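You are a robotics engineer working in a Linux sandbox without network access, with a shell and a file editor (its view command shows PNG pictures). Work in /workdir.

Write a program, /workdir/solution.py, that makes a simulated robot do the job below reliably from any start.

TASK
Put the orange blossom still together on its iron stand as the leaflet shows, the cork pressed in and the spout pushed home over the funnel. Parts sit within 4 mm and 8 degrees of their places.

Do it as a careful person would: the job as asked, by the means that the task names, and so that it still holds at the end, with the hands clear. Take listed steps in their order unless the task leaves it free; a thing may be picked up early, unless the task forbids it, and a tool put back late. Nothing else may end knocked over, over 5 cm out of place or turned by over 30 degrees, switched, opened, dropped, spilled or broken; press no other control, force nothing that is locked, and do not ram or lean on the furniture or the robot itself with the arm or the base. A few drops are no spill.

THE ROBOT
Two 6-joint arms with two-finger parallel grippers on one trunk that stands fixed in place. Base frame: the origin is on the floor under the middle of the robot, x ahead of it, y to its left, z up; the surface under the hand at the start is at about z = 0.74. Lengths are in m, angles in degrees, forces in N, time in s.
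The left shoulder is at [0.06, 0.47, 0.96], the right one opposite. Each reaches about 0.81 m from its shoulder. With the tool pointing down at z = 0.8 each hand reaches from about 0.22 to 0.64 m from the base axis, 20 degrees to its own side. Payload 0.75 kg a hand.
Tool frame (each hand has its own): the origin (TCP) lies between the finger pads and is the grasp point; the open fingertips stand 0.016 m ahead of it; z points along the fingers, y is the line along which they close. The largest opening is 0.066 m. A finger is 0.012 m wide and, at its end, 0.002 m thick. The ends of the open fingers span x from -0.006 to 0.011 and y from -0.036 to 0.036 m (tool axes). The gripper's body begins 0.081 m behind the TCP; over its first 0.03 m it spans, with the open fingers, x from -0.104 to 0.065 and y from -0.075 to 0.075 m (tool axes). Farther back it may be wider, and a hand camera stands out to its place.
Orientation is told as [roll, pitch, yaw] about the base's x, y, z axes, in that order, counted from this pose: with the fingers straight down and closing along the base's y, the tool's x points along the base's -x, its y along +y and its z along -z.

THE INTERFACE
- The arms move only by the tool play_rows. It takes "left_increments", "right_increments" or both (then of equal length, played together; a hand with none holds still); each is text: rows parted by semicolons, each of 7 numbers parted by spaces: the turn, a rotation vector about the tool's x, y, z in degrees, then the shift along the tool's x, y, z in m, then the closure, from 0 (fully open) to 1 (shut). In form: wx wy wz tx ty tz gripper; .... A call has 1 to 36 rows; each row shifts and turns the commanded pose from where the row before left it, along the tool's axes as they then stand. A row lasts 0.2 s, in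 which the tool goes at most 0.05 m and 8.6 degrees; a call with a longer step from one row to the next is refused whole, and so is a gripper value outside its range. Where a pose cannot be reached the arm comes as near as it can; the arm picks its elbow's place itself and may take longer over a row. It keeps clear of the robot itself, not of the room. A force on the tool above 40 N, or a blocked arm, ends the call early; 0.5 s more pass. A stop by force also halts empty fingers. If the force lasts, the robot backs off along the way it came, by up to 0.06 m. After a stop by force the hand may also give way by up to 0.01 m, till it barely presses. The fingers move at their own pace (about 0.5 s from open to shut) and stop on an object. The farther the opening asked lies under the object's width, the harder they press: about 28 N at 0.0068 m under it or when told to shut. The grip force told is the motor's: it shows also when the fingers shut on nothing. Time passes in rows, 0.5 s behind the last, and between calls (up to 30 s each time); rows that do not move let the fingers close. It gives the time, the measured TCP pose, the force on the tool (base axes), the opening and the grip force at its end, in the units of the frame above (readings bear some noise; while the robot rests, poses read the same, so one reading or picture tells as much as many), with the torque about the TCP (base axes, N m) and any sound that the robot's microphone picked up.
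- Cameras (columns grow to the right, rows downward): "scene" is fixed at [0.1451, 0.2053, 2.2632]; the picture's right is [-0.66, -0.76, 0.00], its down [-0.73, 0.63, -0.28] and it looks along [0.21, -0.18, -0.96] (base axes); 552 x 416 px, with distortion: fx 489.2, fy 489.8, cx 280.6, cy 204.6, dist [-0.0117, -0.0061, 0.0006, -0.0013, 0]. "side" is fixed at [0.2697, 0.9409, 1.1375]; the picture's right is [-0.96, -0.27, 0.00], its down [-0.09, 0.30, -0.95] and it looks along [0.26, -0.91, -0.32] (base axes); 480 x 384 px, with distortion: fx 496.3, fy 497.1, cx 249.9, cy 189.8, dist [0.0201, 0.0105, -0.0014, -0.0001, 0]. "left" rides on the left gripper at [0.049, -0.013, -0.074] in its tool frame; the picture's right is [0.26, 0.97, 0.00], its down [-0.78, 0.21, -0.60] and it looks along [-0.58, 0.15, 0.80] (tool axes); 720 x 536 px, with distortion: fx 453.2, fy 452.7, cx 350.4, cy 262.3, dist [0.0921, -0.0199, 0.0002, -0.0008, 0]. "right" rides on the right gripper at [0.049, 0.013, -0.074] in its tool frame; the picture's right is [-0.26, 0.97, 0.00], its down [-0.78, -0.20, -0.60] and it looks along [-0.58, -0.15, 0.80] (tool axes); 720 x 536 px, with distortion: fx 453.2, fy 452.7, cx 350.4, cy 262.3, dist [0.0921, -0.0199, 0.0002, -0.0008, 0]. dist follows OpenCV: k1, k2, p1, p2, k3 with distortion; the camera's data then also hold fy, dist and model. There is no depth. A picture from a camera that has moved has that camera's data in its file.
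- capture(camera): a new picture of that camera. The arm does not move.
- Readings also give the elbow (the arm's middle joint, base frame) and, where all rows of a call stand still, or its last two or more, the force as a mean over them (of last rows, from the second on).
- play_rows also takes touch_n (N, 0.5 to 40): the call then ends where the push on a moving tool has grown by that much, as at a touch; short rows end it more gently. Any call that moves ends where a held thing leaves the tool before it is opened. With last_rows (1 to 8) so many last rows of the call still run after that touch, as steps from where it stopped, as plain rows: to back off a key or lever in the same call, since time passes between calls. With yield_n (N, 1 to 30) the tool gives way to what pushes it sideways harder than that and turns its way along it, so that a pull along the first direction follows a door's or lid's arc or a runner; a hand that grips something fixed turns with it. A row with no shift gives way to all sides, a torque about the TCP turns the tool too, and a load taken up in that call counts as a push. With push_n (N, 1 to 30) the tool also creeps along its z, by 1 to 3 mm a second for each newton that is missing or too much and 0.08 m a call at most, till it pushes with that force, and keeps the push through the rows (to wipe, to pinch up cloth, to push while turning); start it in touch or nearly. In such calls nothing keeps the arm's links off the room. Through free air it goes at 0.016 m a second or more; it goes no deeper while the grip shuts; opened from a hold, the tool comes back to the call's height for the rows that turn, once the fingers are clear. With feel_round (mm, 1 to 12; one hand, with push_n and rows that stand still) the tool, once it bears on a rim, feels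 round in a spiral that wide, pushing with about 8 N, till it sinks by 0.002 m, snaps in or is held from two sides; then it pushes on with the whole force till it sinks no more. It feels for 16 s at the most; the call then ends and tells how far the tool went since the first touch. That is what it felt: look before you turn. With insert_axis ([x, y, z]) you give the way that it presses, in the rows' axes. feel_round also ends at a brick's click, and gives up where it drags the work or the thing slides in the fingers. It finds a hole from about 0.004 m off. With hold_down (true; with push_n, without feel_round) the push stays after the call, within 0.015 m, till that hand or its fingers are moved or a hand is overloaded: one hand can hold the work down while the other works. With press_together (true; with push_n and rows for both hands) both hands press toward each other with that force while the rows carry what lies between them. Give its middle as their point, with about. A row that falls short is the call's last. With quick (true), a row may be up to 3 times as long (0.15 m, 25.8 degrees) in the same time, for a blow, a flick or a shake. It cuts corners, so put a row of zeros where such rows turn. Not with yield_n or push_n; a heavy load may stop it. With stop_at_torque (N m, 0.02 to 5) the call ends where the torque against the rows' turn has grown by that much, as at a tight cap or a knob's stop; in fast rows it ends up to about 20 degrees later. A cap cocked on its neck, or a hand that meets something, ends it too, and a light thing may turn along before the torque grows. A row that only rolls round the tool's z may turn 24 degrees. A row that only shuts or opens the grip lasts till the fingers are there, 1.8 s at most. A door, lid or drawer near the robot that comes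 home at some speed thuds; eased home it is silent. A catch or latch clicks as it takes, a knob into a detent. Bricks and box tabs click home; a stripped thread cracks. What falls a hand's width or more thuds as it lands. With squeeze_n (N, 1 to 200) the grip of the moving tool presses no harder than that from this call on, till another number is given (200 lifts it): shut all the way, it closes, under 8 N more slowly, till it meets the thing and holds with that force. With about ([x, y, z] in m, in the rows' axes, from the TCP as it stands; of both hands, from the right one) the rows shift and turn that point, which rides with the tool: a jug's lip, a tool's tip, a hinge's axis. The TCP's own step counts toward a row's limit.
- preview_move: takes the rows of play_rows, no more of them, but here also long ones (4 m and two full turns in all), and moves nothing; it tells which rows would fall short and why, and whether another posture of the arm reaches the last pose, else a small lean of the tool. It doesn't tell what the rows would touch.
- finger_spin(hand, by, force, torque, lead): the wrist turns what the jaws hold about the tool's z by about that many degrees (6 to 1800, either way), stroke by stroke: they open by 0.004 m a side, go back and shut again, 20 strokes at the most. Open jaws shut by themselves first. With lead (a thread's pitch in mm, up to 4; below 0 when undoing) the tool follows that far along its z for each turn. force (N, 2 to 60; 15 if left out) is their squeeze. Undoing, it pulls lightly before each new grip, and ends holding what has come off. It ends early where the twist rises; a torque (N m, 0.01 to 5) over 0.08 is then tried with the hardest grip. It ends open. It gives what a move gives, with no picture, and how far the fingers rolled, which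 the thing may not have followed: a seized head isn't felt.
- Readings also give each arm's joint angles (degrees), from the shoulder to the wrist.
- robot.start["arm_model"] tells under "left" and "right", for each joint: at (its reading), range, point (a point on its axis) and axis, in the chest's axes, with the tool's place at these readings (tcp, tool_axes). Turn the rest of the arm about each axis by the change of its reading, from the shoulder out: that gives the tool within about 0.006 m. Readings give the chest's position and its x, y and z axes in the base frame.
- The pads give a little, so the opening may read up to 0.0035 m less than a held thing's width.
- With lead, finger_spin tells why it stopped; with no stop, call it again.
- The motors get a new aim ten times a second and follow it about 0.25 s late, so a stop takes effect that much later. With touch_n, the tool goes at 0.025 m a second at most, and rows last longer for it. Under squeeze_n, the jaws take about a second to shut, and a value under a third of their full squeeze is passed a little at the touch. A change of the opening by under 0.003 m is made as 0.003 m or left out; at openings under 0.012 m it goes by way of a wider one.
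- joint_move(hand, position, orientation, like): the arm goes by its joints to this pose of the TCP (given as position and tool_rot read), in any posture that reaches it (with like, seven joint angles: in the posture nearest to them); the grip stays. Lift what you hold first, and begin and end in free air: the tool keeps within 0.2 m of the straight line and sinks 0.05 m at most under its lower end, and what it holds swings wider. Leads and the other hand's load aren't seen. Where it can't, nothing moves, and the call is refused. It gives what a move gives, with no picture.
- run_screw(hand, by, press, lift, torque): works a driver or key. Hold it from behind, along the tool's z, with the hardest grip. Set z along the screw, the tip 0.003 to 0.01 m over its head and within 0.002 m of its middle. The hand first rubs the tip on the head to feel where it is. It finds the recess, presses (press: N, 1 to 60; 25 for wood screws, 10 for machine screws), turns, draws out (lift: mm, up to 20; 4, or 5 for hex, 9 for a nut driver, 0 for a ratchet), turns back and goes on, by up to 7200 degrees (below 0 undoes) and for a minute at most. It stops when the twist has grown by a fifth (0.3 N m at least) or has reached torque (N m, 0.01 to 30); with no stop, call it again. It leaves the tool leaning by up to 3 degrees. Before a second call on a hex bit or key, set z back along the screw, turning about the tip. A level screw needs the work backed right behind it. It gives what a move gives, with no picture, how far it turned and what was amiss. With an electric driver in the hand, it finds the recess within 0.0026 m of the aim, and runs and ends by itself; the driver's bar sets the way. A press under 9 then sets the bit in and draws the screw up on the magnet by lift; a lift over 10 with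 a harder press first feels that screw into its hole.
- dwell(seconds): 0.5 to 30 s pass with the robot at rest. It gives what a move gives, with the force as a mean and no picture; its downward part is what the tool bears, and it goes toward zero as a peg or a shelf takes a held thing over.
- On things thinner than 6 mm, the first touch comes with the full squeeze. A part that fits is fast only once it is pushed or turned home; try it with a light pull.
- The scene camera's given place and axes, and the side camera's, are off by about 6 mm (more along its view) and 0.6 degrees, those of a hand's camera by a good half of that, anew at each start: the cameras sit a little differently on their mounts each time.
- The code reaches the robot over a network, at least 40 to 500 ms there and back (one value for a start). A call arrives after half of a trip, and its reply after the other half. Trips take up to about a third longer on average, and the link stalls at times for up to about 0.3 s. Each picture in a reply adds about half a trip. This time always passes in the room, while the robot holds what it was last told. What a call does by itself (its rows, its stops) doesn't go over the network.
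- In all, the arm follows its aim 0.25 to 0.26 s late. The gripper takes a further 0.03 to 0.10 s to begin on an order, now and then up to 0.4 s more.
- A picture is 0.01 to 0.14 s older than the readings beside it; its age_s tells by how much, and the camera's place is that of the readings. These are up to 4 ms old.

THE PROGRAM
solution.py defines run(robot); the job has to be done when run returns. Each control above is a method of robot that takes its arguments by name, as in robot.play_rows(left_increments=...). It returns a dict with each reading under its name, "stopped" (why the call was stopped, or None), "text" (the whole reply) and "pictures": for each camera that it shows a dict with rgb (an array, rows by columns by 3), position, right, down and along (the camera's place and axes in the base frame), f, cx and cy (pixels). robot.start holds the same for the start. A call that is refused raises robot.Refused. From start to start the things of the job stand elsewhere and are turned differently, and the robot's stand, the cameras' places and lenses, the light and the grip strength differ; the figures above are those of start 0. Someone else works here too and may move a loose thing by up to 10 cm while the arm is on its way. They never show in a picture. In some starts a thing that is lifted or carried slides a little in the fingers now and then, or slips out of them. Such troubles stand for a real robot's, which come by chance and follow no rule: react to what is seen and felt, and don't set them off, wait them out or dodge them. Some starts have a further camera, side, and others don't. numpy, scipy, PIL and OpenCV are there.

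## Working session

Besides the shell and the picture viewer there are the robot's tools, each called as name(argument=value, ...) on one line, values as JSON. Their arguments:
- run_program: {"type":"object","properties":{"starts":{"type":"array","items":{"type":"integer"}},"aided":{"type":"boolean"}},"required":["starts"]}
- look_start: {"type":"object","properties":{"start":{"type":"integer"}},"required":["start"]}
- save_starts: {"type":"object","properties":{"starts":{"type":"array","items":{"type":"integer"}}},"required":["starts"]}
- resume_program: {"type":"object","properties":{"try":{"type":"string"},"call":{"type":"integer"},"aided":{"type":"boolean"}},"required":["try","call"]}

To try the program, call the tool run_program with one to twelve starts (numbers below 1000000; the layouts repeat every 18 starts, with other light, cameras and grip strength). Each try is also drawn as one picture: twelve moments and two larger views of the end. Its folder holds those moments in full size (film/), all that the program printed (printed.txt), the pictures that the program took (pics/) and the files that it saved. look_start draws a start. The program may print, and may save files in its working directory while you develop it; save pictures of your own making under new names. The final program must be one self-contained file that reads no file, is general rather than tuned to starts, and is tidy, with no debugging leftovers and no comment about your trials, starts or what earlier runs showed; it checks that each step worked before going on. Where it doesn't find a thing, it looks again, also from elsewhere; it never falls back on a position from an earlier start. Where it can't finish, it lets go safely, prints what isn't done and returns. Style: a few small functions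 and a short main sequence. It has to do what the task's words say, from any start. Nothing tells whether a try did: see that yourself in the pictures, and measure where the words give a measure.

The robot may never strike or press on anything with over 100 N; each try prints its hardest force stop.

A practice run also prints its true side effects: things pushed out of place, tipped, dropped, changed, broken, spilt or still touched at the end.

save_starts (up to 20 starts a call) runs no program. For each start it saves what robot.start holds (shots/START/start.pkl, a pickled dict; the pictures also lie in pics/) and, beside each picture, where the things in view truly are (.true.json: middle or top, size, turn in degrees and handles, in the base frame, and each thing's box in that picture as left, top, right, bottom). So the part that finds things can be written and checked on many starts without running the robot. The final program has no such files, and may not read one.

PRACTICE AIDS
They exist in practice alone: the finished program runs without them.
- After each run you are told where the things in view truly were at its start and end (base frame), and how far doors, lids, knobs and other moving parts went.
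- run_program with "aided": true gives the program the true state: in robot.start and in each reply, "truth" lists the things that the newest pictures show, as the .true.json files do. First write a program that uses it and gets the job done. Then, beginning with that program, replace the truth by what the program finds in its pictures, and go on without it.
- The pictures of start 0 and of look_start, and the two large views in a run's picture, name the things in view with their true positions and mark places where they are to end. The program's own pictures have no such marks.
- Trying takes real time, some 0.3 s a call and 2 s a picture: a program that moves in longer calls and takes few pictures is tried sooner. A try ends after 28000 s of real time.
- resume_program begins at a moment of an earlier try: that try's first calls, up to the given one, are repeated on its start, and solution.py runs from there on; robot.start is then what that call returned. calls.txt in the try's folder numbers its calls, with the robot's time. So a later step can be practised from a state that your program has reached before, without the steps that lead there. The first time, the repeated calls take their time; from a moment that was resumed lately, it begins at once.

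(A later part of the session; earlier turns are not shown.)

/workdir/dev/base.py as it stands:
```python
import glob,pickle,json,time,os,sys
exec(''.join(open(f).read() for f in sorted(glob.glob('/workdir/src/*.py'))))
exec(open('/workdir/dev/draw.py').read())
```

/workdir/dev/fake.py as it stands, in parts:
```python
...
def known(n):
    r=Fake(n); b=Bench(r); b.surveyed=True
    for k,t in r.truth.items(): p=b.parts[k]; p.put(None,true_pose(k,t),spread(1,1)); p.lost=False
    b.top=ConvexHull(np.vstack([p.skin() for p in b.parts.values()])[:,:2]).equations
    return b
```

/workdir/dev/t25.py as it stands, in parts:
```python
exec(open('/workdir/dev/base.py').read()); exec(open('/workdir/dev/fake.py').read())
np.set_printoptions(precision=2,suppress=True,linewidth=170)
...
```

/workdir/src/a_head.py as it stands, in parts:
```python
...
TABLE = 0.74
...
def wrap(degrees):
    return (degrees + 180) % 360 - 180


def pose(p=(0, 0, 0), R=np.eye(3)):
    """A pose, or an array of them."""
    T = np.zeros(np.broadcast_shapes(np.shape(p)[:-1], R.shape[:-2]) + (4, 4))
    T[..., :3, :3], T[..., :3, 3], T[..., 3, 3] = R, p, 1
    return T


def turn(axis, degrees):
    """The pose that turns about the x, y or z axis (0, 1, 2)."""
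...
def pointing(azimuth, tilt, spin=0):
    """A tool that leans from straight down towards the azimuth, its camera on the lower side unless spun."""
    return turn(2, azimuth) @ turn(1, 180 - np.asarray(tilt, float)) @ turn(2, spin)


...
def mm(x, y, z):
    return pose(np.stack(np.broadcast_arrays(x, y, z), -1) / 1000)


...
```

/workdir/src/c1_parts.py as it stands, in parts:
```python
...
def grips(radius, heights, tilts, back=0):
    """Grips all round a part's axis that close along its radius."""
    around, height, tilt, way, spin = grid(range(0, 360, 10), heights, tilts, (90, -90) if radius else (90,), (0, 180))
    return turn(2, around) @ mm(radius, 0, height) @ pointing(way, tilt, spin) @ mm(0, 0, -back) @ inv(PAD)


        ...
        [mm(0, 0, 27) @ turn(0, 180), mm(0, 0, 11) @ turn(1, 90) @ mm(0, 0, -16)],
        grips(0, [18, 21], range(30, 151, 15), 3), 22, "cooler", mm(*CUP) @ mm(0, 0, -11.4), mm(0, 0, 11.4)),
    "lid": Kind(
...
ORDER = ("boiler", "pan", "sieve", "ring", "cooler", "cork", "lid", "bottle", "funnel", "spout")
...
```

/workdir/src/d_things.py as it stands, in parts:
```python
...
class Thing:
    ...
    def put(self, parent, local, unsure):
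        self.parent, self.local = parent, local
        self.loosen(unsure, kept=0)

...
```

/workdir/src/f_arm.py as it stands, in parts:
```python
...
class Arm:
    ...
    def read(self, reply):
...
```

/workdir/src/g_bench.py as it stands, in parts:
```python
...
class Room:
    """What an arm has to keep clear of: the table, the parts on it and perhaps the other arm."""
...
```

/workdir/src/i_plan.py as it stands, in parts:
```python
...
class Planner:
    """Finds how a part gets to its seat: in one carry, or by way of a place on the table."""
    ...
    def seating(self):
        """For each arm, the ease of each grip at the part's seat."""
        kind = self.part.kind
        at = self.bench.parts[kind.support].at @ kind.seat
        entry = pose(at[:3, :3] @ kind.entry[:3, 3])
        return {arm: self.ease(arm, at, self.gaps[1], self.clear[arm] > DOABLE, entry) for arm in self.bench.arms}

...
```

```bash
cd /workdir && python3 - <<'E'
s=open('/workdir/src/c1_parts.py').read()
s=s.replace('''    return turn(2, around) @ mm(radius, 0, height) @ pointing(way''','''    ahead = np.sign(radius * way) * (tilt / 26) ** 3   # a leaning finger overlaps a wall behind its tip
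    return turn(2, around) @ mm(radius, ahead, height) @ pointing(way''')
s=s.replace("grips(0, [18, 21], range(30, 151, 15), 3)","grips(0, [15, 19, 23], range(30, 151, 15), 3)")
open('/workdir/src/c1_parts.py','w').write(s)
E
cat > dev/t26.py <<'E'
exec(open('/workdir/dev/base.py').read()); exec(open('/workdir/dev/fake.py').read())
b=known(17)
for p in b.parts.values(): p.put(None,pose((0,0,-1)),0)
PL={n:Planner(b,b.parts[n]) for n in ORDER}
def table(x,y,yaw):
    b.parts['stand'].put(None,pose((x,y,TABLE))@turn(2,yaw)@mm(60,0,0),0); out={}
    for n in ORDER: b.parts[n].put(None,pose((0,0,-1)),0)
    for n in ORDER:
        P=PL[n]; P.room=Room(b,[b.parts[n]]); S=P.seating()
        if n=='spout': S={a:e[(P.grips[:,1,2]<-.3)] for a,e in S.items()}
        if n=='cooler': S={a:e for a,e in S.items()}
        out[n]=[max(0,e.max()) for e in S.values()]; q=b.parts[n]; q.put(b.parts[q.kind.support],q.kind.seat,0)
    return out
d=lambda v:str(min(9,int(v*10)))
print('boil pan siev ring cool cork lid bott funn spout (LR)')
for x,y in ((.44,0),(.48,0),(.52,0),(.56,0),(.6,0),(.48,.06),(.52,.06),(.48,-.06),(.52,-.06),(.48,.12),(.48,-.12)):
    print(x,y,' '.join(d(l)+d(r) for l,r in table(x,y,90).values()))
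for x,y in ((.47,0),(.52,0)):
  for yaw in range(0,360,20): print(x,y,'yaw',wrap(yaw),' '.join(d(l)+d(r) for l,r in list(table(x,y,yaw).values())[4:]))
E
python3 dev/t26.py
```

```text
boil pan siev ring cool cork lid bott funn spout (LR)
0.44 0 99 99 99 99 88 39 99 90 91 90
0.48 0 99 99 99 99 88 39 99 90 90 90
0.52 0 99 99 55 99 77 39 99 90 90 90
0.56 0 88 99 11 99 44 39 99 90 90 90
0.6 0 66 89 00 99 00 09 99 90 90 90
0.48 0.06 98 99 93 99 84 39 99 90 90 90
0.52 0.06 96 99 90 99 82 39 99 90 90 90
0.48 -0.06 89 99 39 99 49 39 99 93 94 94
0.52 -0.06 69 89 09 99 28 09 99 91 91 94
0.48 0.12 95 97 90 99 80 59 99 90 90 90
0.48 -0.12 59 79 09 99 09 09 99 99 97 99
0.47 0 yaw 0 88 99 99 11 11 10
0.47 0 yaw 20 88 99 99 90 80 90
0.47 0 yaw 40 89 99 99 90 90 90
0.47 0 yaw 60 88 89 99 90 90 90
0.47 0 yaw 80 88 39 99 90 90 90
0.47 0 yaw 100 88 39 99 91 91 94
0.47 0 yaw 120 88 29 99 99 99 99
0.47 0 yaw 140 88 19 99 99 99 99
0.47 0 yaw 160 88 36 99 99 99 99
0.47 0 yaw -180 88 22 99 99 99 49
0.47 0 yaw -160 88 63 99 99 99 09
0.47 0 yaw -140 98 91 99 99 99 09
0.47 0 yaw -120 88 92 99 99 99 09
0.47 0 yaw -100 88 93 99 19 19 09
0.47 0 yaw -80 88 93 99 09 09 00
0.47 0 yaw -60 98 98 99 09 09 00
0.47 0 yaw -40 89 99 99 09 09 00
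0.47 0 yaw -20 88 99 99 09 08 00
0.52 0 yaw 0 77 99 99 00 00 00
0.52 0 yaw 20 77 99 99 40 40 50
0.52 0 yaw 40 77 99 99 90 90 90
0.52 0 yaw 60 77 69 99 90 90 90
0.52 0 yaw 80 77 39 99 90 90 90
0.52 0 yaw 100 77 39 99 90 91 90
0.52 0 yaw 120 77 09 99 98 97 99
0.52 0 yaw 140 77 09 99 99 99 99
0.52 0 yaw 160 77 34 99 99 99 99
0.52 0 yaw -180 77 33 99 99 99 19
0.52 0 yaw -160 77 43 99 99 99 09
0.52 0 yaw -140 77 90 99 99 99 09
0.52 0 yaw -120 77 90 99 89 79 09
0.52 0 yaw -100 77 93 99 09 19 09
0.52 0 yaw -80 77 93 99 09 09 00
0.52 0 yaw -60 77 96 99 09 09 00
0.52 0 yaw -40 77 99 99 09 09 00
0.52 0 yaw -20 77 99 99 04 04 00
```

```bash
cd /workdir && ls && ls src dev && wc -l src/*.py && cat build.py && cat src/a_head.py src/b_shape.py
```

```text
build.py
d
dev
dump.py
mont.py
old
pics
runs
shots
solution.py
src
start0
truth.py
v
dev:
base.py
base0.py
calib.py
draw.py
fake.py
kin0.py
lib0.py
models0.py
replay.py
t1.py
t10.py
t11.py
t12.py
t13.py
t2.py
t20.py
t21.py
t22.py
t23.py
t24.py
t25.py
t26.py
t3.py
t4.py
t5.py
t6.py
t7.py
t8.py
t9.py
vis.py
x1.py
x2.py
x3.py
xlib.py

src:
a_head.py
b_shape.py
c0_kin.py
c1_parts.py
d_things.py
e_view.py
f_arm.py
g_bench.py
h_find.py
i_plan.py
  111 src/a_head.py
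  153 src/b_shape.py
   69 src/c0_kin.py
   94 src/c1_parts.py
  128 src/d_things.py
  191 src/e_view.py
   93 src/f_arm.py
  170 src/g_bench.py
  134 src/h_find.py
  100 src/i_plan.py
 1243 total
import sys,glob
src=''.join(open(f).read() for f in sorted(glob.glob('/workdir/src/*.py')))
for extra in sys.argv[1:]: src+='\n\n'+open('/workdir/dev/'+extra+'.py').read()
open('/workdir/solution.py','w').write(src)
"""Puts the orange blossom still together on its iron stand, in the leaflet's order."""
import itertools
from collections import namedtuple

import cv2
import numpy as np
from scipy.spatial import ConvexHull, cKDTree
from scipy.spatial.distance import cdist
from scipy.spatial.transform import Rotation

TABLE = 0.74
UP = np.array([0.0, 0.0, 1.0])


class Trouble(Exception):
    """A step did not go as it should."""


# ---------------------------------------------------------------- poses (4 x 4 matrices; m, degrees)

def unit(v):
    v = np.asarray(v, float)
    return v / (np.linalg.norm(v, axis=-1, keepdims=True) + 1e-12)


def norm(v):
    return float(np.linalg.norm(v))


def wrap(degrees):
    return (degrees + 180) % 360 - 180


def pose(p=(0, 0, 0), R=np.eye(3)):
    """A pose, or an array of them."""
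    T = np.zeros(np.broadcast_shapes(np.shape(p)[:-1], R.shape[:-2]) + (4, 4))
    T[..., :3, :3], T[..., :3, 3], T[..., 3, 3] = R, p, 1
    return T


def turn(axis, degrees):
    """The pose that turns about the x, y or z axis (0, 1, 2)."""
    c, s = np.cos(np.radians(degrees)), np.sin(np.radians(degrees))
    i, j = (axis + 1) % 3, (axis + 2) % 3
    T = pose(np.zeros(np.shape(degrees) + (3,)))
    T[..., i, i], T[..., i, j], T[..., j, i], T[..., j, j] = c, -s, s, c
    return T


def inv(T):
    return np.linalg.inv(T)


def apply(T, points):
    points = np.asarray(points, float)
    return points @ np.swapaxes(T[..., :3, :3], -1, -2) + (T[..., None, :3, 3] if T.ndim > 2 else T[:3, 3])


def shifted(T, by):
    return pose(T[..., :3, 3] + by, T[..., :3, :3])


def nudged(T, step):
    """T shifted by step[:3] and turned about its own origin by the rotation vector step[3:]."""
    return pose(T[:3, 3] + step[:3], cv2.Rodrigues(np.asarray(step[3:], float))[0] @ T[:3, :3])


def change(A, B):
    """The step that nudges pose A into pose B."""
    return np.r_[B[:3, 3] - A[:3, 3], Rotation.from_matrix(B[:3, :3] @ A[:3, :3].T).as_rotvec()]


def heading(v):
    return float(np.degrees(np.arctan2(v[1], v[0])))


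def level(degrees):
    return turn(2, degrees)[:3, 0]


def angle(a, b):
    return float(np.degrees(np.arccos(np.clip(unit(a) @ unit(b), -1, 1))))


def between(A, B, shares):
    """Poses on the straight way from A to B."""
    steps = np.outer(shares, change(A, B))
    return pose(A[:3, 3] + steps[:, :3], Rotation.from_rotvec(steps[:, 3:]).as_matrix() @ A[:3, :3])


def pointing(azimuth, tilt, spin=0):
    """A tool that leans from straight down towards the azimuth, its camera on the lower side unless spun."""
    return turn(2, azimuth) @ turn(1, 180 - np.asarray(tilt, float)) @ turn(2, spin)


def grid(*values):
    """All combinations of the values, as one array for each."""
    return [g.ravel() for g in np.meshgrid(*values, indexing="ij")]


def mm(x, y, z):
    return pose(np.stack(np.broadcast_arrays(x, y, z), -1) / 1000)


def frame(z, x=(1, 0, 0), p=(0, 0, 0)):
    """A pose with the given z axis, its x axis as near to x as can be."""
    z = unit(z)
    y = np.cross(z, x)
    y = unit(y if norm(y) > 1e-6 else np.cross(z, (0, 1, 0)))
    return pose(p, np.c_[np.cross(y, z), y, z])


# ---------------------------------------------------------------- shapes

BACKGROUND, COPPER, BRASS, CORK, WOOD, IRON, TIN, GLASS, HAND, UNKNOWN = range(10)
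# How each material differs from the table in redness, warmth and darkness: just across its outline, and all over.
LOOKS = np.array([[0, 0, 0], [.28, .46, 0], [.14, .44, 0], [.15, .31, 0], [.21, .28, .15],
                  [.04, .08, .6], [.05, .1, 0], [-.03, -.05, .03], [.03, .06, .65], [0, 0, 0]])
FILLS = np.array([[0, 0, .03], [.34, .66, .45], [.2, .57, .3], [.16, .35, .1], [.23, .34, .4],
                  [.12, .29, .8], [.06, .12, .08], [-.08, -.09, .2]])
Lathe = namedtuple("Lathe", "profile stuff at")
Prism = namedtuple("Prism", "bottom top stuff")


def lathe(profile, stuff, at=(0, 0, 0), axis=(0, 0, 1)):
    """A turned piece; its profile (radius, height in mm) runs outward, up and back in."""
    return Lathe(np.array(profile, float) / 1000, stuff, frame(axis, p=np.array(at) / 1000))


def band(radius, height, thick):
    ring = [(radius - 1, height - thick / 2), (radius + .3, height - thick / 2), (radius + .3, height + thick / 2),
            (radius - 1, height + thick / 2)]
    return lathe(ring, BRASS)


def pipe(points, radius, stuff):
    """A bent tube through the points (mm)."""
    points = np.array(points, float)
    return [lathe([(radius, -.3), (radius, norm(b - a) + .3)], stuff, a, b - a) for a, b in zip(points, points[1:])]


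def prism(outline, low, high, stuff):
    """A convex slab over an anticlockwise outline (mm)."""
    bottom, top = (np.c_[outline, np.full(len(outline), z)] / 1000 for z in (low, high))
    return Prism(bottom, top, stuff)


def rounded(corners, radius):
    """The outline that runs round anticlockwise corners at a distance."""
    corners = np.array(corners, float)
    outward = [heading(b - a) - 90 for a, b in zip(np.roll(corners, 1, 0), corners)]
    return np.array([c + radius * level(t)[:2] for c, a, b in zip(corners, outward, np.roll(outward, -1))
                     for t in np.linspace(a, a + (b - a) % 360, 5)])


def thinned(points, apart):
    return points[np.unique(np.round(points / apart), axis=0, return_index=True)[1]]


def skin(piece):
    """Points all over a turned piece."""
    line = np.vstack([np.linspace(a, b, 2 + int(norm(b - a) / 0.005)) for a, b in zip(piece.profile, piece.profile[1:])])
    phi, i = grid(np.linspace(0, 2 * np.pi, 120), range(len(line)))
    return apply(piece.at, np.c_[line[i, 0] * np.cos(phi), line[i, 0] * np.sin(phi), line[i, 1]])


class Shape:
    """Turned pieces and convex slabs, which can be hit by rays and tell where their edges show."""

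    def __init__(self, *pieces):
        self.lathes = [p for p in pieces if isinstance(p, Lathe)]
        self.prisms = [p for p in pieces if isinstance(p, Prism)]
        self.planes = []
        seams = [s for p in self.lathes for s in self._circles(p)] + [s for p in self.prisms for s in self._ridges(p)]
        self.seams = np.vstack(seams)
        self.skin = thinned(np.vstack([self.seams[:, :3], *map(skin, self.lathes)]), 0.003)
        self.middle = (self.seams[:, :3].min(0) + self.seams[:, :3].max(0)) / 2
        self.radius = np.linalg.norm(self.seams[:, :3] - self.middle, axis=1).max() + 0.001

    @staticmethod
    def _seam(points, tangents, before, after, convex):
        """Rows of: point, tangent, the normals on both sides, convex or not, number along the seam."""
        n = len(points)
        return np.c_[points, *(np.broadcast_to(v, (n, 3)) for v in (tangents, before, after)),
                     np.full(n, convex), np.arange(n)]

    def _circles(self, piece):
        steps = unit(np.diff(piece.profile, axis=0))
        for i, (r, z) in enumerate(piece.profile):
            a, b = steps[max(i - 1, 0)], steps[min(i, len(steps) - 1)]
            if r > 1e-4:
                phi = np.linspace(0, 2 * np.pi, int(2000 * np.pi * r), endpoint=False)
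                out = np.c_[np.cos(phi), np.sin(phi), 0 * phi] @ piece.at[:3, :3].T
                axis = piece.at[:3, 2]
                yield self._seam(piece.at[:3, 3] + r * out + z * axis, np.cross(axis, out), a[1] * out - a[0] * axis,
                                 b[1] * out - b[0] * axis, a[0] * b[1] >= a[1] * b[0])

    def _ridges(self, piece):
        bottom, top = piece.bottom, piece.top
        following = np.roll(np.arange(len(top)), -1)
        sides = unit(np.cross(bottom[following] - bottom, top - bottom))
        up = unit(np.cross(top[1] - top[0], top[2] - top[1]))
        normals = np.vstack([sides, up, -up])
        self.planes.append((normals, (normals * np.vstack([bottom, top[0], bottom[0]])).sum(1)))
        for i, j in enumerate(following):
            for a, b, m, n in ((bottom[i], bottom[j], sides[i], -up), (top[i], top[j], sides[i], up),
                               (bottom[j], top[j], sides[i], sides[j])):
                count = max(1, int(1000 * norm(b - a)))
                yield self._seam(a + np.outer((np.arange(count) + .5) / count, b - a), unit(b - a), m, n, True)

    def edges(self, eye, stride):
        """Outlines and creases as seen from eye, stride mm apart: points, tangents and outward directions."""
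        s = self.seams[(self.seams[:, 13] + stride // 2) % stride == 0]
        front = [((eye - s[:, :3]) * s[:, k:k + 3]).sum(1) > 0 for k in (6, 9)]
        crease = (s[:, 6:9] * s[:, 9:12]).sum(1) < 0.6
        s = s[(front[0] != front[1]) & (s[:, 12] > 0) | front[0] & front[1] & crease]
        found = [np.c_[s[:, :6], unit(s[:, 6:9] + s[:, 9:12])]]
        for piece in self.lathes:
            x, y, z = apply(inv(piece.at), eye)
            for a, b in zip(piece.profile, piece.profile[1:]):
                dr, dz = unit(b - a)
                cosine = (dz * a[0] + dr * (z - a[1])) / (dz * np.hypot(x, y) + 1e-12)
                count = round(1000 * norm(b - a) / stride)
                if dz > 0.02 and abs(cosine) < 1 and count:
                    line = a + np.outer((np.arange(count) + .5) / count, b - a)
                    for phi in np.arctan2(y, x) + np.arccos(cosine) * np.array([1, -1]):
                        plane = np.array([piece.at[:3, :2] @ [np.cos(phi), np.sin(phi)], piece.at[:3, 2]])
                        ways = np.r_[[dr, dz] @ plane, [dz, -dr] @ plane]
                        found.append(np.c_[piece.at[:3, 3] + line @ plane, np.tile(ways, (count, 1))])
        return np.vstack(found)

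    def cast(self, eye, rays):
        """How far each unit ray from eye runs till it hits, and the material there."""
        far, stuff = np.full(len(rays), np.inf), np.zeros(len(rays), int)
        offset = self.middle - eye
        near = np.flatnonzero(offset @ offset - np.maximum(rays @ offset, 0) ** 2 < self.radius ** 2)
        if len(near):
            hits = [(self._hit_lathe(p, eye, rays[near]), p.stuff) for p in self.lathes]
            hits += [(self._hit_prism(*planes, eye, rays[near]), p.stuff) for p, planes in zip(self.prisms, self.planes)]
            depths = np.array([h[0] for h in hits])
            far[near] = depths.min(0)
            stuff[near] = np.array([h[1] for h in hits])[depths.argmin(0)]
        return far, stuff

    @staticmethod
    def _hit_lathe(piece, eye, rays):
        o, d = apply(inv(piece.at), eye), (rays @ piece.at[:3, :3]).T[:, :, None]
        (r0, z0), (r1, z1) = piece.profile[:-1].T, piece.profile[1:].T
        z1 = np.where(abs(z1 - z0) < 1e-6, z0 + 1e-6, z1)
        slope = (r1 - r0) / (z1 - z0)
        r, dr = r0 + slope * (o[2] - z0), slope * d[2]
        a, b, c = d[0] ** 2 + d[1] ** 2 - dr ** 2, o[0] * d[0] + o[1] * d[1] - r * dr, o[0] ** 2 + o[1] ** 2 - r ** 2
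        with np.errstate(all="ignore"):
            t = (-b + np.sqrt(b * b - a * c) * np.array([-1, 1])[:, None, None]) / a
            share = (o[2] + t * d[2] - z0) / (z1 - z0)
            return np.where((t > 0.005) & (share >= 0) & (share <= 1), t, np.inf).min((0, 2))

    @staticmethod
    def _hit_prism(normals, offsets, eye, rays):
        rate = rays @ normals.T + 1e-12
        t = (offsets - normals @ eye) / rate
        enter, leave = np.where(rate < 0, t, 0).max(1), np.where(rate > 0, t, np.inf).min(1)
        return np.where(enter < leave, enter, np.inf)
```

```bash
cd /workdir && cat src/c0_kin.py src/c1_parts.py src/d_things.py
```

```text
# ---------------------------------------------------------------- the arms' geometry

# Joint by joint: the axis it turns about and the link that follows it.
LINKS = ((2, (0, 0, 0)), (1, (0.06, 0, 0.3)), (1, (0, 0, 0.3)), (2, (0, 0, 0)), (1, (0, 0, 0)), (2, (0, 0, 0.1998)))
UPPER_ARM, FOREARM, WRIST_TO_TCP = (norm(LINKS[i][1]) for i in (1, 2, 5))
BEND = np.degrees(np.arctan2(0.06, 0.3))
# The joint angles that are used: within the ranges, and away from a straight elbow or wrist.
LOWEST, HIGHEST = np.array([-110, -70, 24, -165, 12, -168]), np.array([110, 67, 150, 165, 122, 168])


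def shoulder(side):
    return np.array([0.06, 0.47 * side, 0.96])


def links(side, joints):
    """The poses of the six joints and of the tool. Side is 1 for the left arm and -1 for the right."""
    joints = np.asarray(joints, float)
    T, poses = pose(shoulder(side)), []
    for i, (axis, link) in enumerate(LINKS):
        T = T @ turn(axis, joints[..., i] * (-side if axis == 2 else 1))
        poses.append(T)
        T = T @ pose(link)
    return np.stack([*poses, T], -3)


def joint_slopes(side, joints):
    """How the tool is nudged by a radian of each joint."""
    poses = links(side, joints)
    axes = np.array([T[:3, axis] * (-side if axis == 2 else 1) for T, (axis, _) in zip(poses, LINKS)])
    return np.c_[np.cross(axes, poses[6, :3, 3] - poses[:6, :3, 3]), axes].T


def joints_for(side, tool):
    """The joint angles for tool poses; out of reach, the elbow comes out straight."""
    x, y, z = np.moveaxis(tool[..., :3, 3] - WRIST_TO_TCP * tool[..., :3, 2] - shoulder(side), -1, 0)
    d = np.sqrt(x * x + y * y + z * z)
    swing = np.degrees(np.arctan2(y, x))
    inner = np.arccos(np.clip((UPPER_ARM ** 2 + d * d - FOREARM ** 2) / (2 * UPPER_ARM * d), -1, 1))
    lift = np.degrees(np.arctan2(np.hypot(x, y), z) - inner) - BEND
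    elbow = np.degrees(np.arccos(np.clip((d * d - UPPER_ARM ** 2 - FOREARM ** 2) / (2 * UPPER_ARM * FOREARM), -1, 1))) + BEND
    M = turn(1, -lift - elbow) @ turn(2, -swing) @ tool
    wrist = np.degrees([np.arctan2(M[..., 1, 2], M[..., 0, 2]), np.arccos(np.clip(M[..., 2, 2], -1, 1)),
                        np.arctan2(M[..., 2, 1], -M[..., 2, 0])])
    return np.stack([-side * swing, lift, elbow, -side * wrist[0], wrist[1], -side * wrist[2]], -1)


def finger(side):
    def end(x0, x1, y0, y1, z):
        return np.array([(x0, side * y0, z), (x1, side * y0, z), (x1, side * y1, z), (x0, side * y1, z)])[::side] / 1000
    return Prism(end(-30.3, 25, 8, 37.8, -65), end(-1.2, 8.9, 0, 1.5, 16.1), HAND)


def hand_balls(side, gap):
    """Balls that fill the hand, the fingers' first: rows of x, y, z in the tool's frame, radius and room wanted."""
    balls = [(*(f.top[i] + share * (f.bottom[i] - f.top[i]) + (0, way * gap / 2, 0)), 0.004 * share, 0.003 + 0.012 * share)
             for way in (1, -1) for f in [finger(way)] for i in range(4) for share in (0, .06, .14, .25, .4, .55, .7, .85, 1)]
    body = [(0, y, -96, 23) for y in range(-58, 59, 29)] + [(56, -13 * side, -83, 14), (36, -13 * side, -100, 12)]
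    body += [(-82, 0, -97, 28), (-45, 0, -115, 16), (0, 0, -130, 30), (0, 0, -165, 36), (0, 0, -200, 42)]
    return np.vstack([balls, np.c_[body, np.full(len(body), 20)] / 1000])


FINGER_BALLS = 72
FOREARM_BALLS = np.array([(0, 0, z, 0.036, 0.03) for z in np.arange(0, 0.27, 0.045)])


def camera_mount(side):
    return frame((-0.5774, 0.1528 * side, 0.802), (0.2563 * side, 0.9666, 0), (0.0487, -0.013 * side, -0.0737))


# ---------------------------------------------------------------- the things on the table (mm)

# Grips are tool poses in a part's frame, on a place of the given width. Rests are the ways in which it
# can lie on the table, the usual one first. Its seat is its pose on its support, reached from the entry.
Kind = namedtuple("Kind", "shape rests grips width support seat entry", defaults=[None] * 5)
PAD = mm(3, 0, 8)
SEATS = (-60, 90)
CUP = (-86.2, 0, 80)


def grips(radius, heights, tilts, back=0):
    """Grips all round a part's axis that close along its radius."""
    around, height, tilt, way, spin = grid(range(0, 360, 10), heights, tilts, (90, -90) if radius else (90,), (0, 180))
    ahead = np.sign(radius * way) * (tilt / 26) ** 3   # a leaning finger overlaps a wall behind its tip
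    return turn(2, around) @ mm(radius, ahead, height) @ pointing(way, tilt, spin) @ mm(0, 0, -back) @ inv(PAD)


def sleeve_grips():
    side, roll, tilt, spin = grid((90, -90), (-30, -15, 0, 15, 30), range(-30, 61, 10), (0, 180))
    return mm(24, 0, 0) @ turn(0, side + roll) @ pointing(180, tilt, spin) @ mm(0, 0, -4) @ inv(PAD)


def knob(low, high, top, stuff):
    return lathe([(7, low), (7, high)], stuff), lathe([(0, high), (10.7, high), (10.7, top - 1.5), (9.2, top), (0, top)], BRASS)


def seat_ring(x, outer, inner):
    profile = [(outer + .5, 4.4), (outer, 4.4), (outer, 16.8), (inner, 16.8), (inner - 2.2, 11.8), (inner - 2.2, 4.4), (inner - 2.7, 4.4)]
    return lathe(profile, IRON, (x, 0, 0))


def block(half, height):
    square = half * np.array([(-1, -1), (1, -1), (1, 1), (-1, 1)])
    return Shape(prism(square, 0, height, WOOD), lathe([(8, height), (8, height + .1), (7.9, height + .1), (7.9, height)], WOOD))


UPRIGHT = pose()
STEEP = (20, 30, 40, 50, 60)
KINDS = {
    "stand": Kind(
        Shape(prism(rounded([(-100.5, -33.9), (100.5, -17.5), (100.5, 17.5), (-100.5, 33.9)], 29.5), 0, 4.4, IRON),
              seat_ring(SEATS[0], 56.1, 53.1), seat_ring(SEATS[1], 33.5, 31)),
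        [UPRIGHT], np.vstack([mm(x, 0, 0) @ grips(r, [16.5], STEEP) for x, r in zip(SEATS, (54, 32))]), 5),
    "boiler": Kind(
        Shape(lathe([(0, 0), (47.9, 0), (47.9, 14), (58.4, 25), (68.4, 39.5), (70.5, 54.8), (65.3, 71.5), (56.3, 83.6),
                     (56.1, 100), (52.9, 100), (52.9, 90)], COPPER)),
        [UPRIGHT], grips(54.5, [95], STEEP), 3.2, "stand", mm(SEATS[0], 0, 4.4), mm(0, 0, 12.4)),
    "pan": Kind(
        Shape(lathe([(48.3, 0), (50, 0), (50, 15), (64.7, 15), (64.7, 64.4), (72.7, 65), (72.7, 73), (72, 73), (70.2, 69),
                     (61, 69), (61, 16), (48.2, 16), (48.2, 0), (48.3, 0)], COPPER), band(64.7, 45.9, 2.5)),
        [UPRIGHT], grips(66.8, [66], STEEP), 11.7, "boiler", mm(0, 0, 85), mm(0, 0, 15)),
    "sieve": Kind(
        Shape(lathe([(0, 0), (55.4, 0), (55.4, 3.4), (0, 3.4)], TIN), *knob(3.4, 16.7, 31, BRASS)),
        [UPRIGHT], grips(0, [26], (0, 10, 20, 25, 30, 35)), 21.4, "pan", mm(0, 0, 16), mm(0, 0, 57)),
    "ring": Kind(
        Shape(lathe([(61, 0), (68, 0), (68, 10), (60.2, 10), (60.2, 0), (61, 0)], CORK)),
        [UPRIGHT], grips(64.1, [14.5], STEEP), 7.8, "pan", mm(0, 0, 69), mm(0, 0, 4)),
    "cooler": Kind(
        Shape(lathe([(0, 0), (57.1, 0), (58.3, 5.6), (58.3, 16.9), (68.9, 16.9), (68.9, 21.5), (66.1, 24.1), (66.1, 105),
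                     (62.9, 105), (62.9, 30)], COPPER), band(66.1, 50.1, 2),
              lathe([(8.8, 64), (8.8, 70), (4.7, 70), (4.7, 104), (3.7, 106), (0, 106)], BRASS, (0, 0, 31.9), (1, 0, 0)),
              *pipe([(-65, 0, 47), (-80.2, 0, 47), (-84.4, 0, 48.8), (-86.2, 0, 53), (-86.2, 0, 61)], 5.9, BRASS),
              lathe([(5.9, -20), (10.4, -15), (10.4, 0), (7.3, 0), (7.3, -15), (0, -15)], BRASS, CUP)),
        [UPRIGHT], grips(64.5, [96], STEEP), 3.2, "pan", mm(0, 0, 62.1), mm(0, 0, 17)),
    "cork": Kind(
        Shape(lathe([(0, 0), (5.8, 0), (7, 3.5), (7, 11.4), (11, 11.4), (11, 27), (0, 27)], CORK)),
        [mm(0, 0, 27) @ turn(0, 180), mm(0, 0, 11) @ turn(1, 90) @ mm(0, 0, -16)],
        grips(0, [15, 19, 23], range(30, 151, 15), 3), 22, "cooler", mm(*CUP) @ mm(0, 0, -11.4), mm(0, 0, 11.4)),
    "lid": Kind(
        Shape(lathe([(0, 0), (58.8, 0), (58.8, 7.1), (68, 7.1), (68, 8.8), (46, 17.4), (20, 22), (0, 24)], COPPER),
              *knob(23, 35.6, 50, COPPER)),
        [UPRIGHT], grips(0, [45], (10, *STEEP)), 21.2, "cooler", mm(0, 0, 98), mm(0, 0, 7)),
    "bottle": Kind(
        Shape(lathe([(0, 0), (26.8, 0), (26.8, 59.8), (21.8, 73.7), (11.4, 83.6), (11.4, 104), (7.8, 104), (7.8, 83.6)], GLASS)),
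        [UPRIGHT, mm(0, 0, 26.8) @ turn(1, 90) @ mm(0, 0, -50)], grips(0, [96], range(10, 81, 10)), 22.8,
        "stand", mm(SEATS[1], 0, 4.4), mm(0, 0, 12.4)),
    "funnel": Kind(
        Shape(lathe([(0, 0), (5.6, 0), (7, 4.1), (7, 12.7), (25.5, 35.7), (25.5, 46), (24.2, 46), (24.2, 37), (4.8, 19.7),
                     (4.8, 1)], TIN)),
        [UPRIGHT, mm(0, 0, 18.8) @ turn(1, 62) @ mm(0, 0, -28)], grips(0, [41], range(10, 81, 10)), 51,
        "bottle", mm(0, 0, 90.3), mm(0, 0, 13.7)),
    "spout": Kind(
        Shape(lathe([(0, 30), (6.5, 30), (6.5, 0), (8.5, 0), (8.5, 36.6), (5, 43)], BRASS, axis=(1, 0, 0)),
              *pipe([(43, 0, 0), (65.4, 0, 0), (70.8, 0, -1.1), (75.5, 0, -4.2), (78.6, 0, -8.8), (79.7, 0, -14.3)], 5, COPPER),
              lathe([(5, 14.3), (5, 27), (0, 27)], COPPER, (79.7, 0, 0), (0, 0, -1))),
        [mm(0, 0, 8.2) @ turn(0, side) @ mm(-43, 0, 5) for side in (90, -90)], sleeve_grips(), 17,
        "cooler", mm(70, 0, 31.9), mm(36, 0, 0)),
    "cork block": Kind(block(22, 18), [UPRIGHT]),
    "funnel block": Kind(block(25, 22), [UPRIGHT]),
}
ORDER = ("boiler", "pan", "sieve", "ring", "cooler", "cork", "lid", "bottle", "funnel", "spout")
OBLONG = ("stand", "spout", "cork block", "funnel block")


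# ---------------------------------------------------------------- poses that are known only so well

def spread(shift, degrees):
    """Standard deviations of a pose: mm along and degrees about three axes."""
    return np.r_[np.broadcast_to(shift, 3) / 1000, np.radians(np.broadcast_to(degrees, 3))]


class Doubt:
    """The joint covariance of all things' poses, six states for each: a Kalman filter's memory."""

    def __init__(self):
        self.P, self.things = np.zeros((0, 0)), []

    def add(self, thing):
        self.things.append(thing)
        self.P = np.pad(self.P, (0, 6))
        return slice(len(self.P) - 6, len(self.P))

    def correct(self, step):
        for thing in self.things:
            if step[thing.slot].any():
                thing.correct(step[thing.slot])

    def save(self):
        return self.P.copy(), [(thing.parent, thing.local) for thing in self.things]

    def restore(self, saved):
        self.P = saved[0].copy()
        for thing, (parent, local) in zip(self.things, saved[1]):
            thing.parent, thing.local = parent, local


class Thing:
    """A pose that rides on its parent's, or lies in the room, perhaps with a shape."""

    def __init__(self, doubt, parent=None, local=UPRIGHT, unsure=0, shape=None):
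        self.doubt, self.shape, self.slot = doubt, shape, doubt.add(self)
        self.put(parent, local, unsure)

    def put(self, parent, local, unsure):
        self.parent, self.local = parent, local
        self.loosen(unsure, kept=0)

    def loosen(self, unsure, kept=1):
        P = self.doubt.P
        P[self.slot] *= kept
        P[:, self.slot] *= kept
        P[self.slot, self.slot] += np.diag(np.broadcast_to(unsure, 6) ** 2)

    def correct(self, step):
        self.local = nudged(self.local, step)

    @property
    def at(self):
        return self.parent.at @ self.local if self.parent else self.local

    def own_slopes(self):
        return np.kron(np.eye(2), self.parent.at[:3, :3]) if self.parent else np.eye(6)

    def slopes(self):
        """How each state of the filter nudges this pose."""
        J = np.zeros((6, len(self.doubt.P)))
        if self.parent:
            J = self.parent.slopes()
            J[:3] += np.cross(J[3:].T, self.at[:3, 3] - self.parent.at[:3, 3]).T
        J[:, self.slot] = self.own_slopes()
        return J

    def cast(self, eye, rays):
        at = self.at
        return self.shape.cast(apply(inv(at), eye), rays @ at[:3, :3])


class Joints(Thing):
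    """An arm's joints; what is unsure is how far their true angles lie off the readings."""

    def __init__(self, doubt, side):
        self.side, self.read, self.known = side, np.zeros(6), (None, None)
        super().__init__(doubt, Thing(doubt, unsure=spread(3.5, 0.1)), np.zeros(6), np.radians([1, 1, 1, 2.2, 2.2, 2.2]))

    def correct(self, step):
        self.local = self.local + np.degrees(step)

    @property
    def angles(self):
        return self.read + self.local

    def geometry(self):
        angles = self.angles
        if not np.array_equal(angles, self.known[0]):
            self.known = angles, (links(self.side, angles)[6], joint_slopes(self.side, angles))
        return self.known[1]

    @property
    def at(self):
        return self.parent.at @ self.geometry()[0]

    def own_slopes(self):
        return self.geometry()[1]


class Part(Thing):
    """A thing on the table. It is lost while its place is not known."""

    def __init__(self, doubt, name):
        self.name, self.kind, self.lost = name, KINDS[name], True
        super().__init__(doubt, shape=self.kind.shape, local=pose((0, 0, -1)))

    def skin(self):
        return apply(self.at, self.shape.skin)

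    def middle(self):
        return apply(self.at, self.shape.middle)


class Balls:
    """Rows of x, y, z and radius that can hide things from a camera."""

    def __init__(self, balls):
        self.balls = balls

    def cast(self, eye, rays):
        offset = self.balls[:, :3] - eye
        along = rays @ offset.T
        hit = (along > 0) & ((offset * offset).sum(1) - along * along < self.balls[:, 3] ** 2)
        return np.where(hit, along - self.balls[:, 3], np.inf).min(1), np.full(len(rays), UNKNOWN)
```

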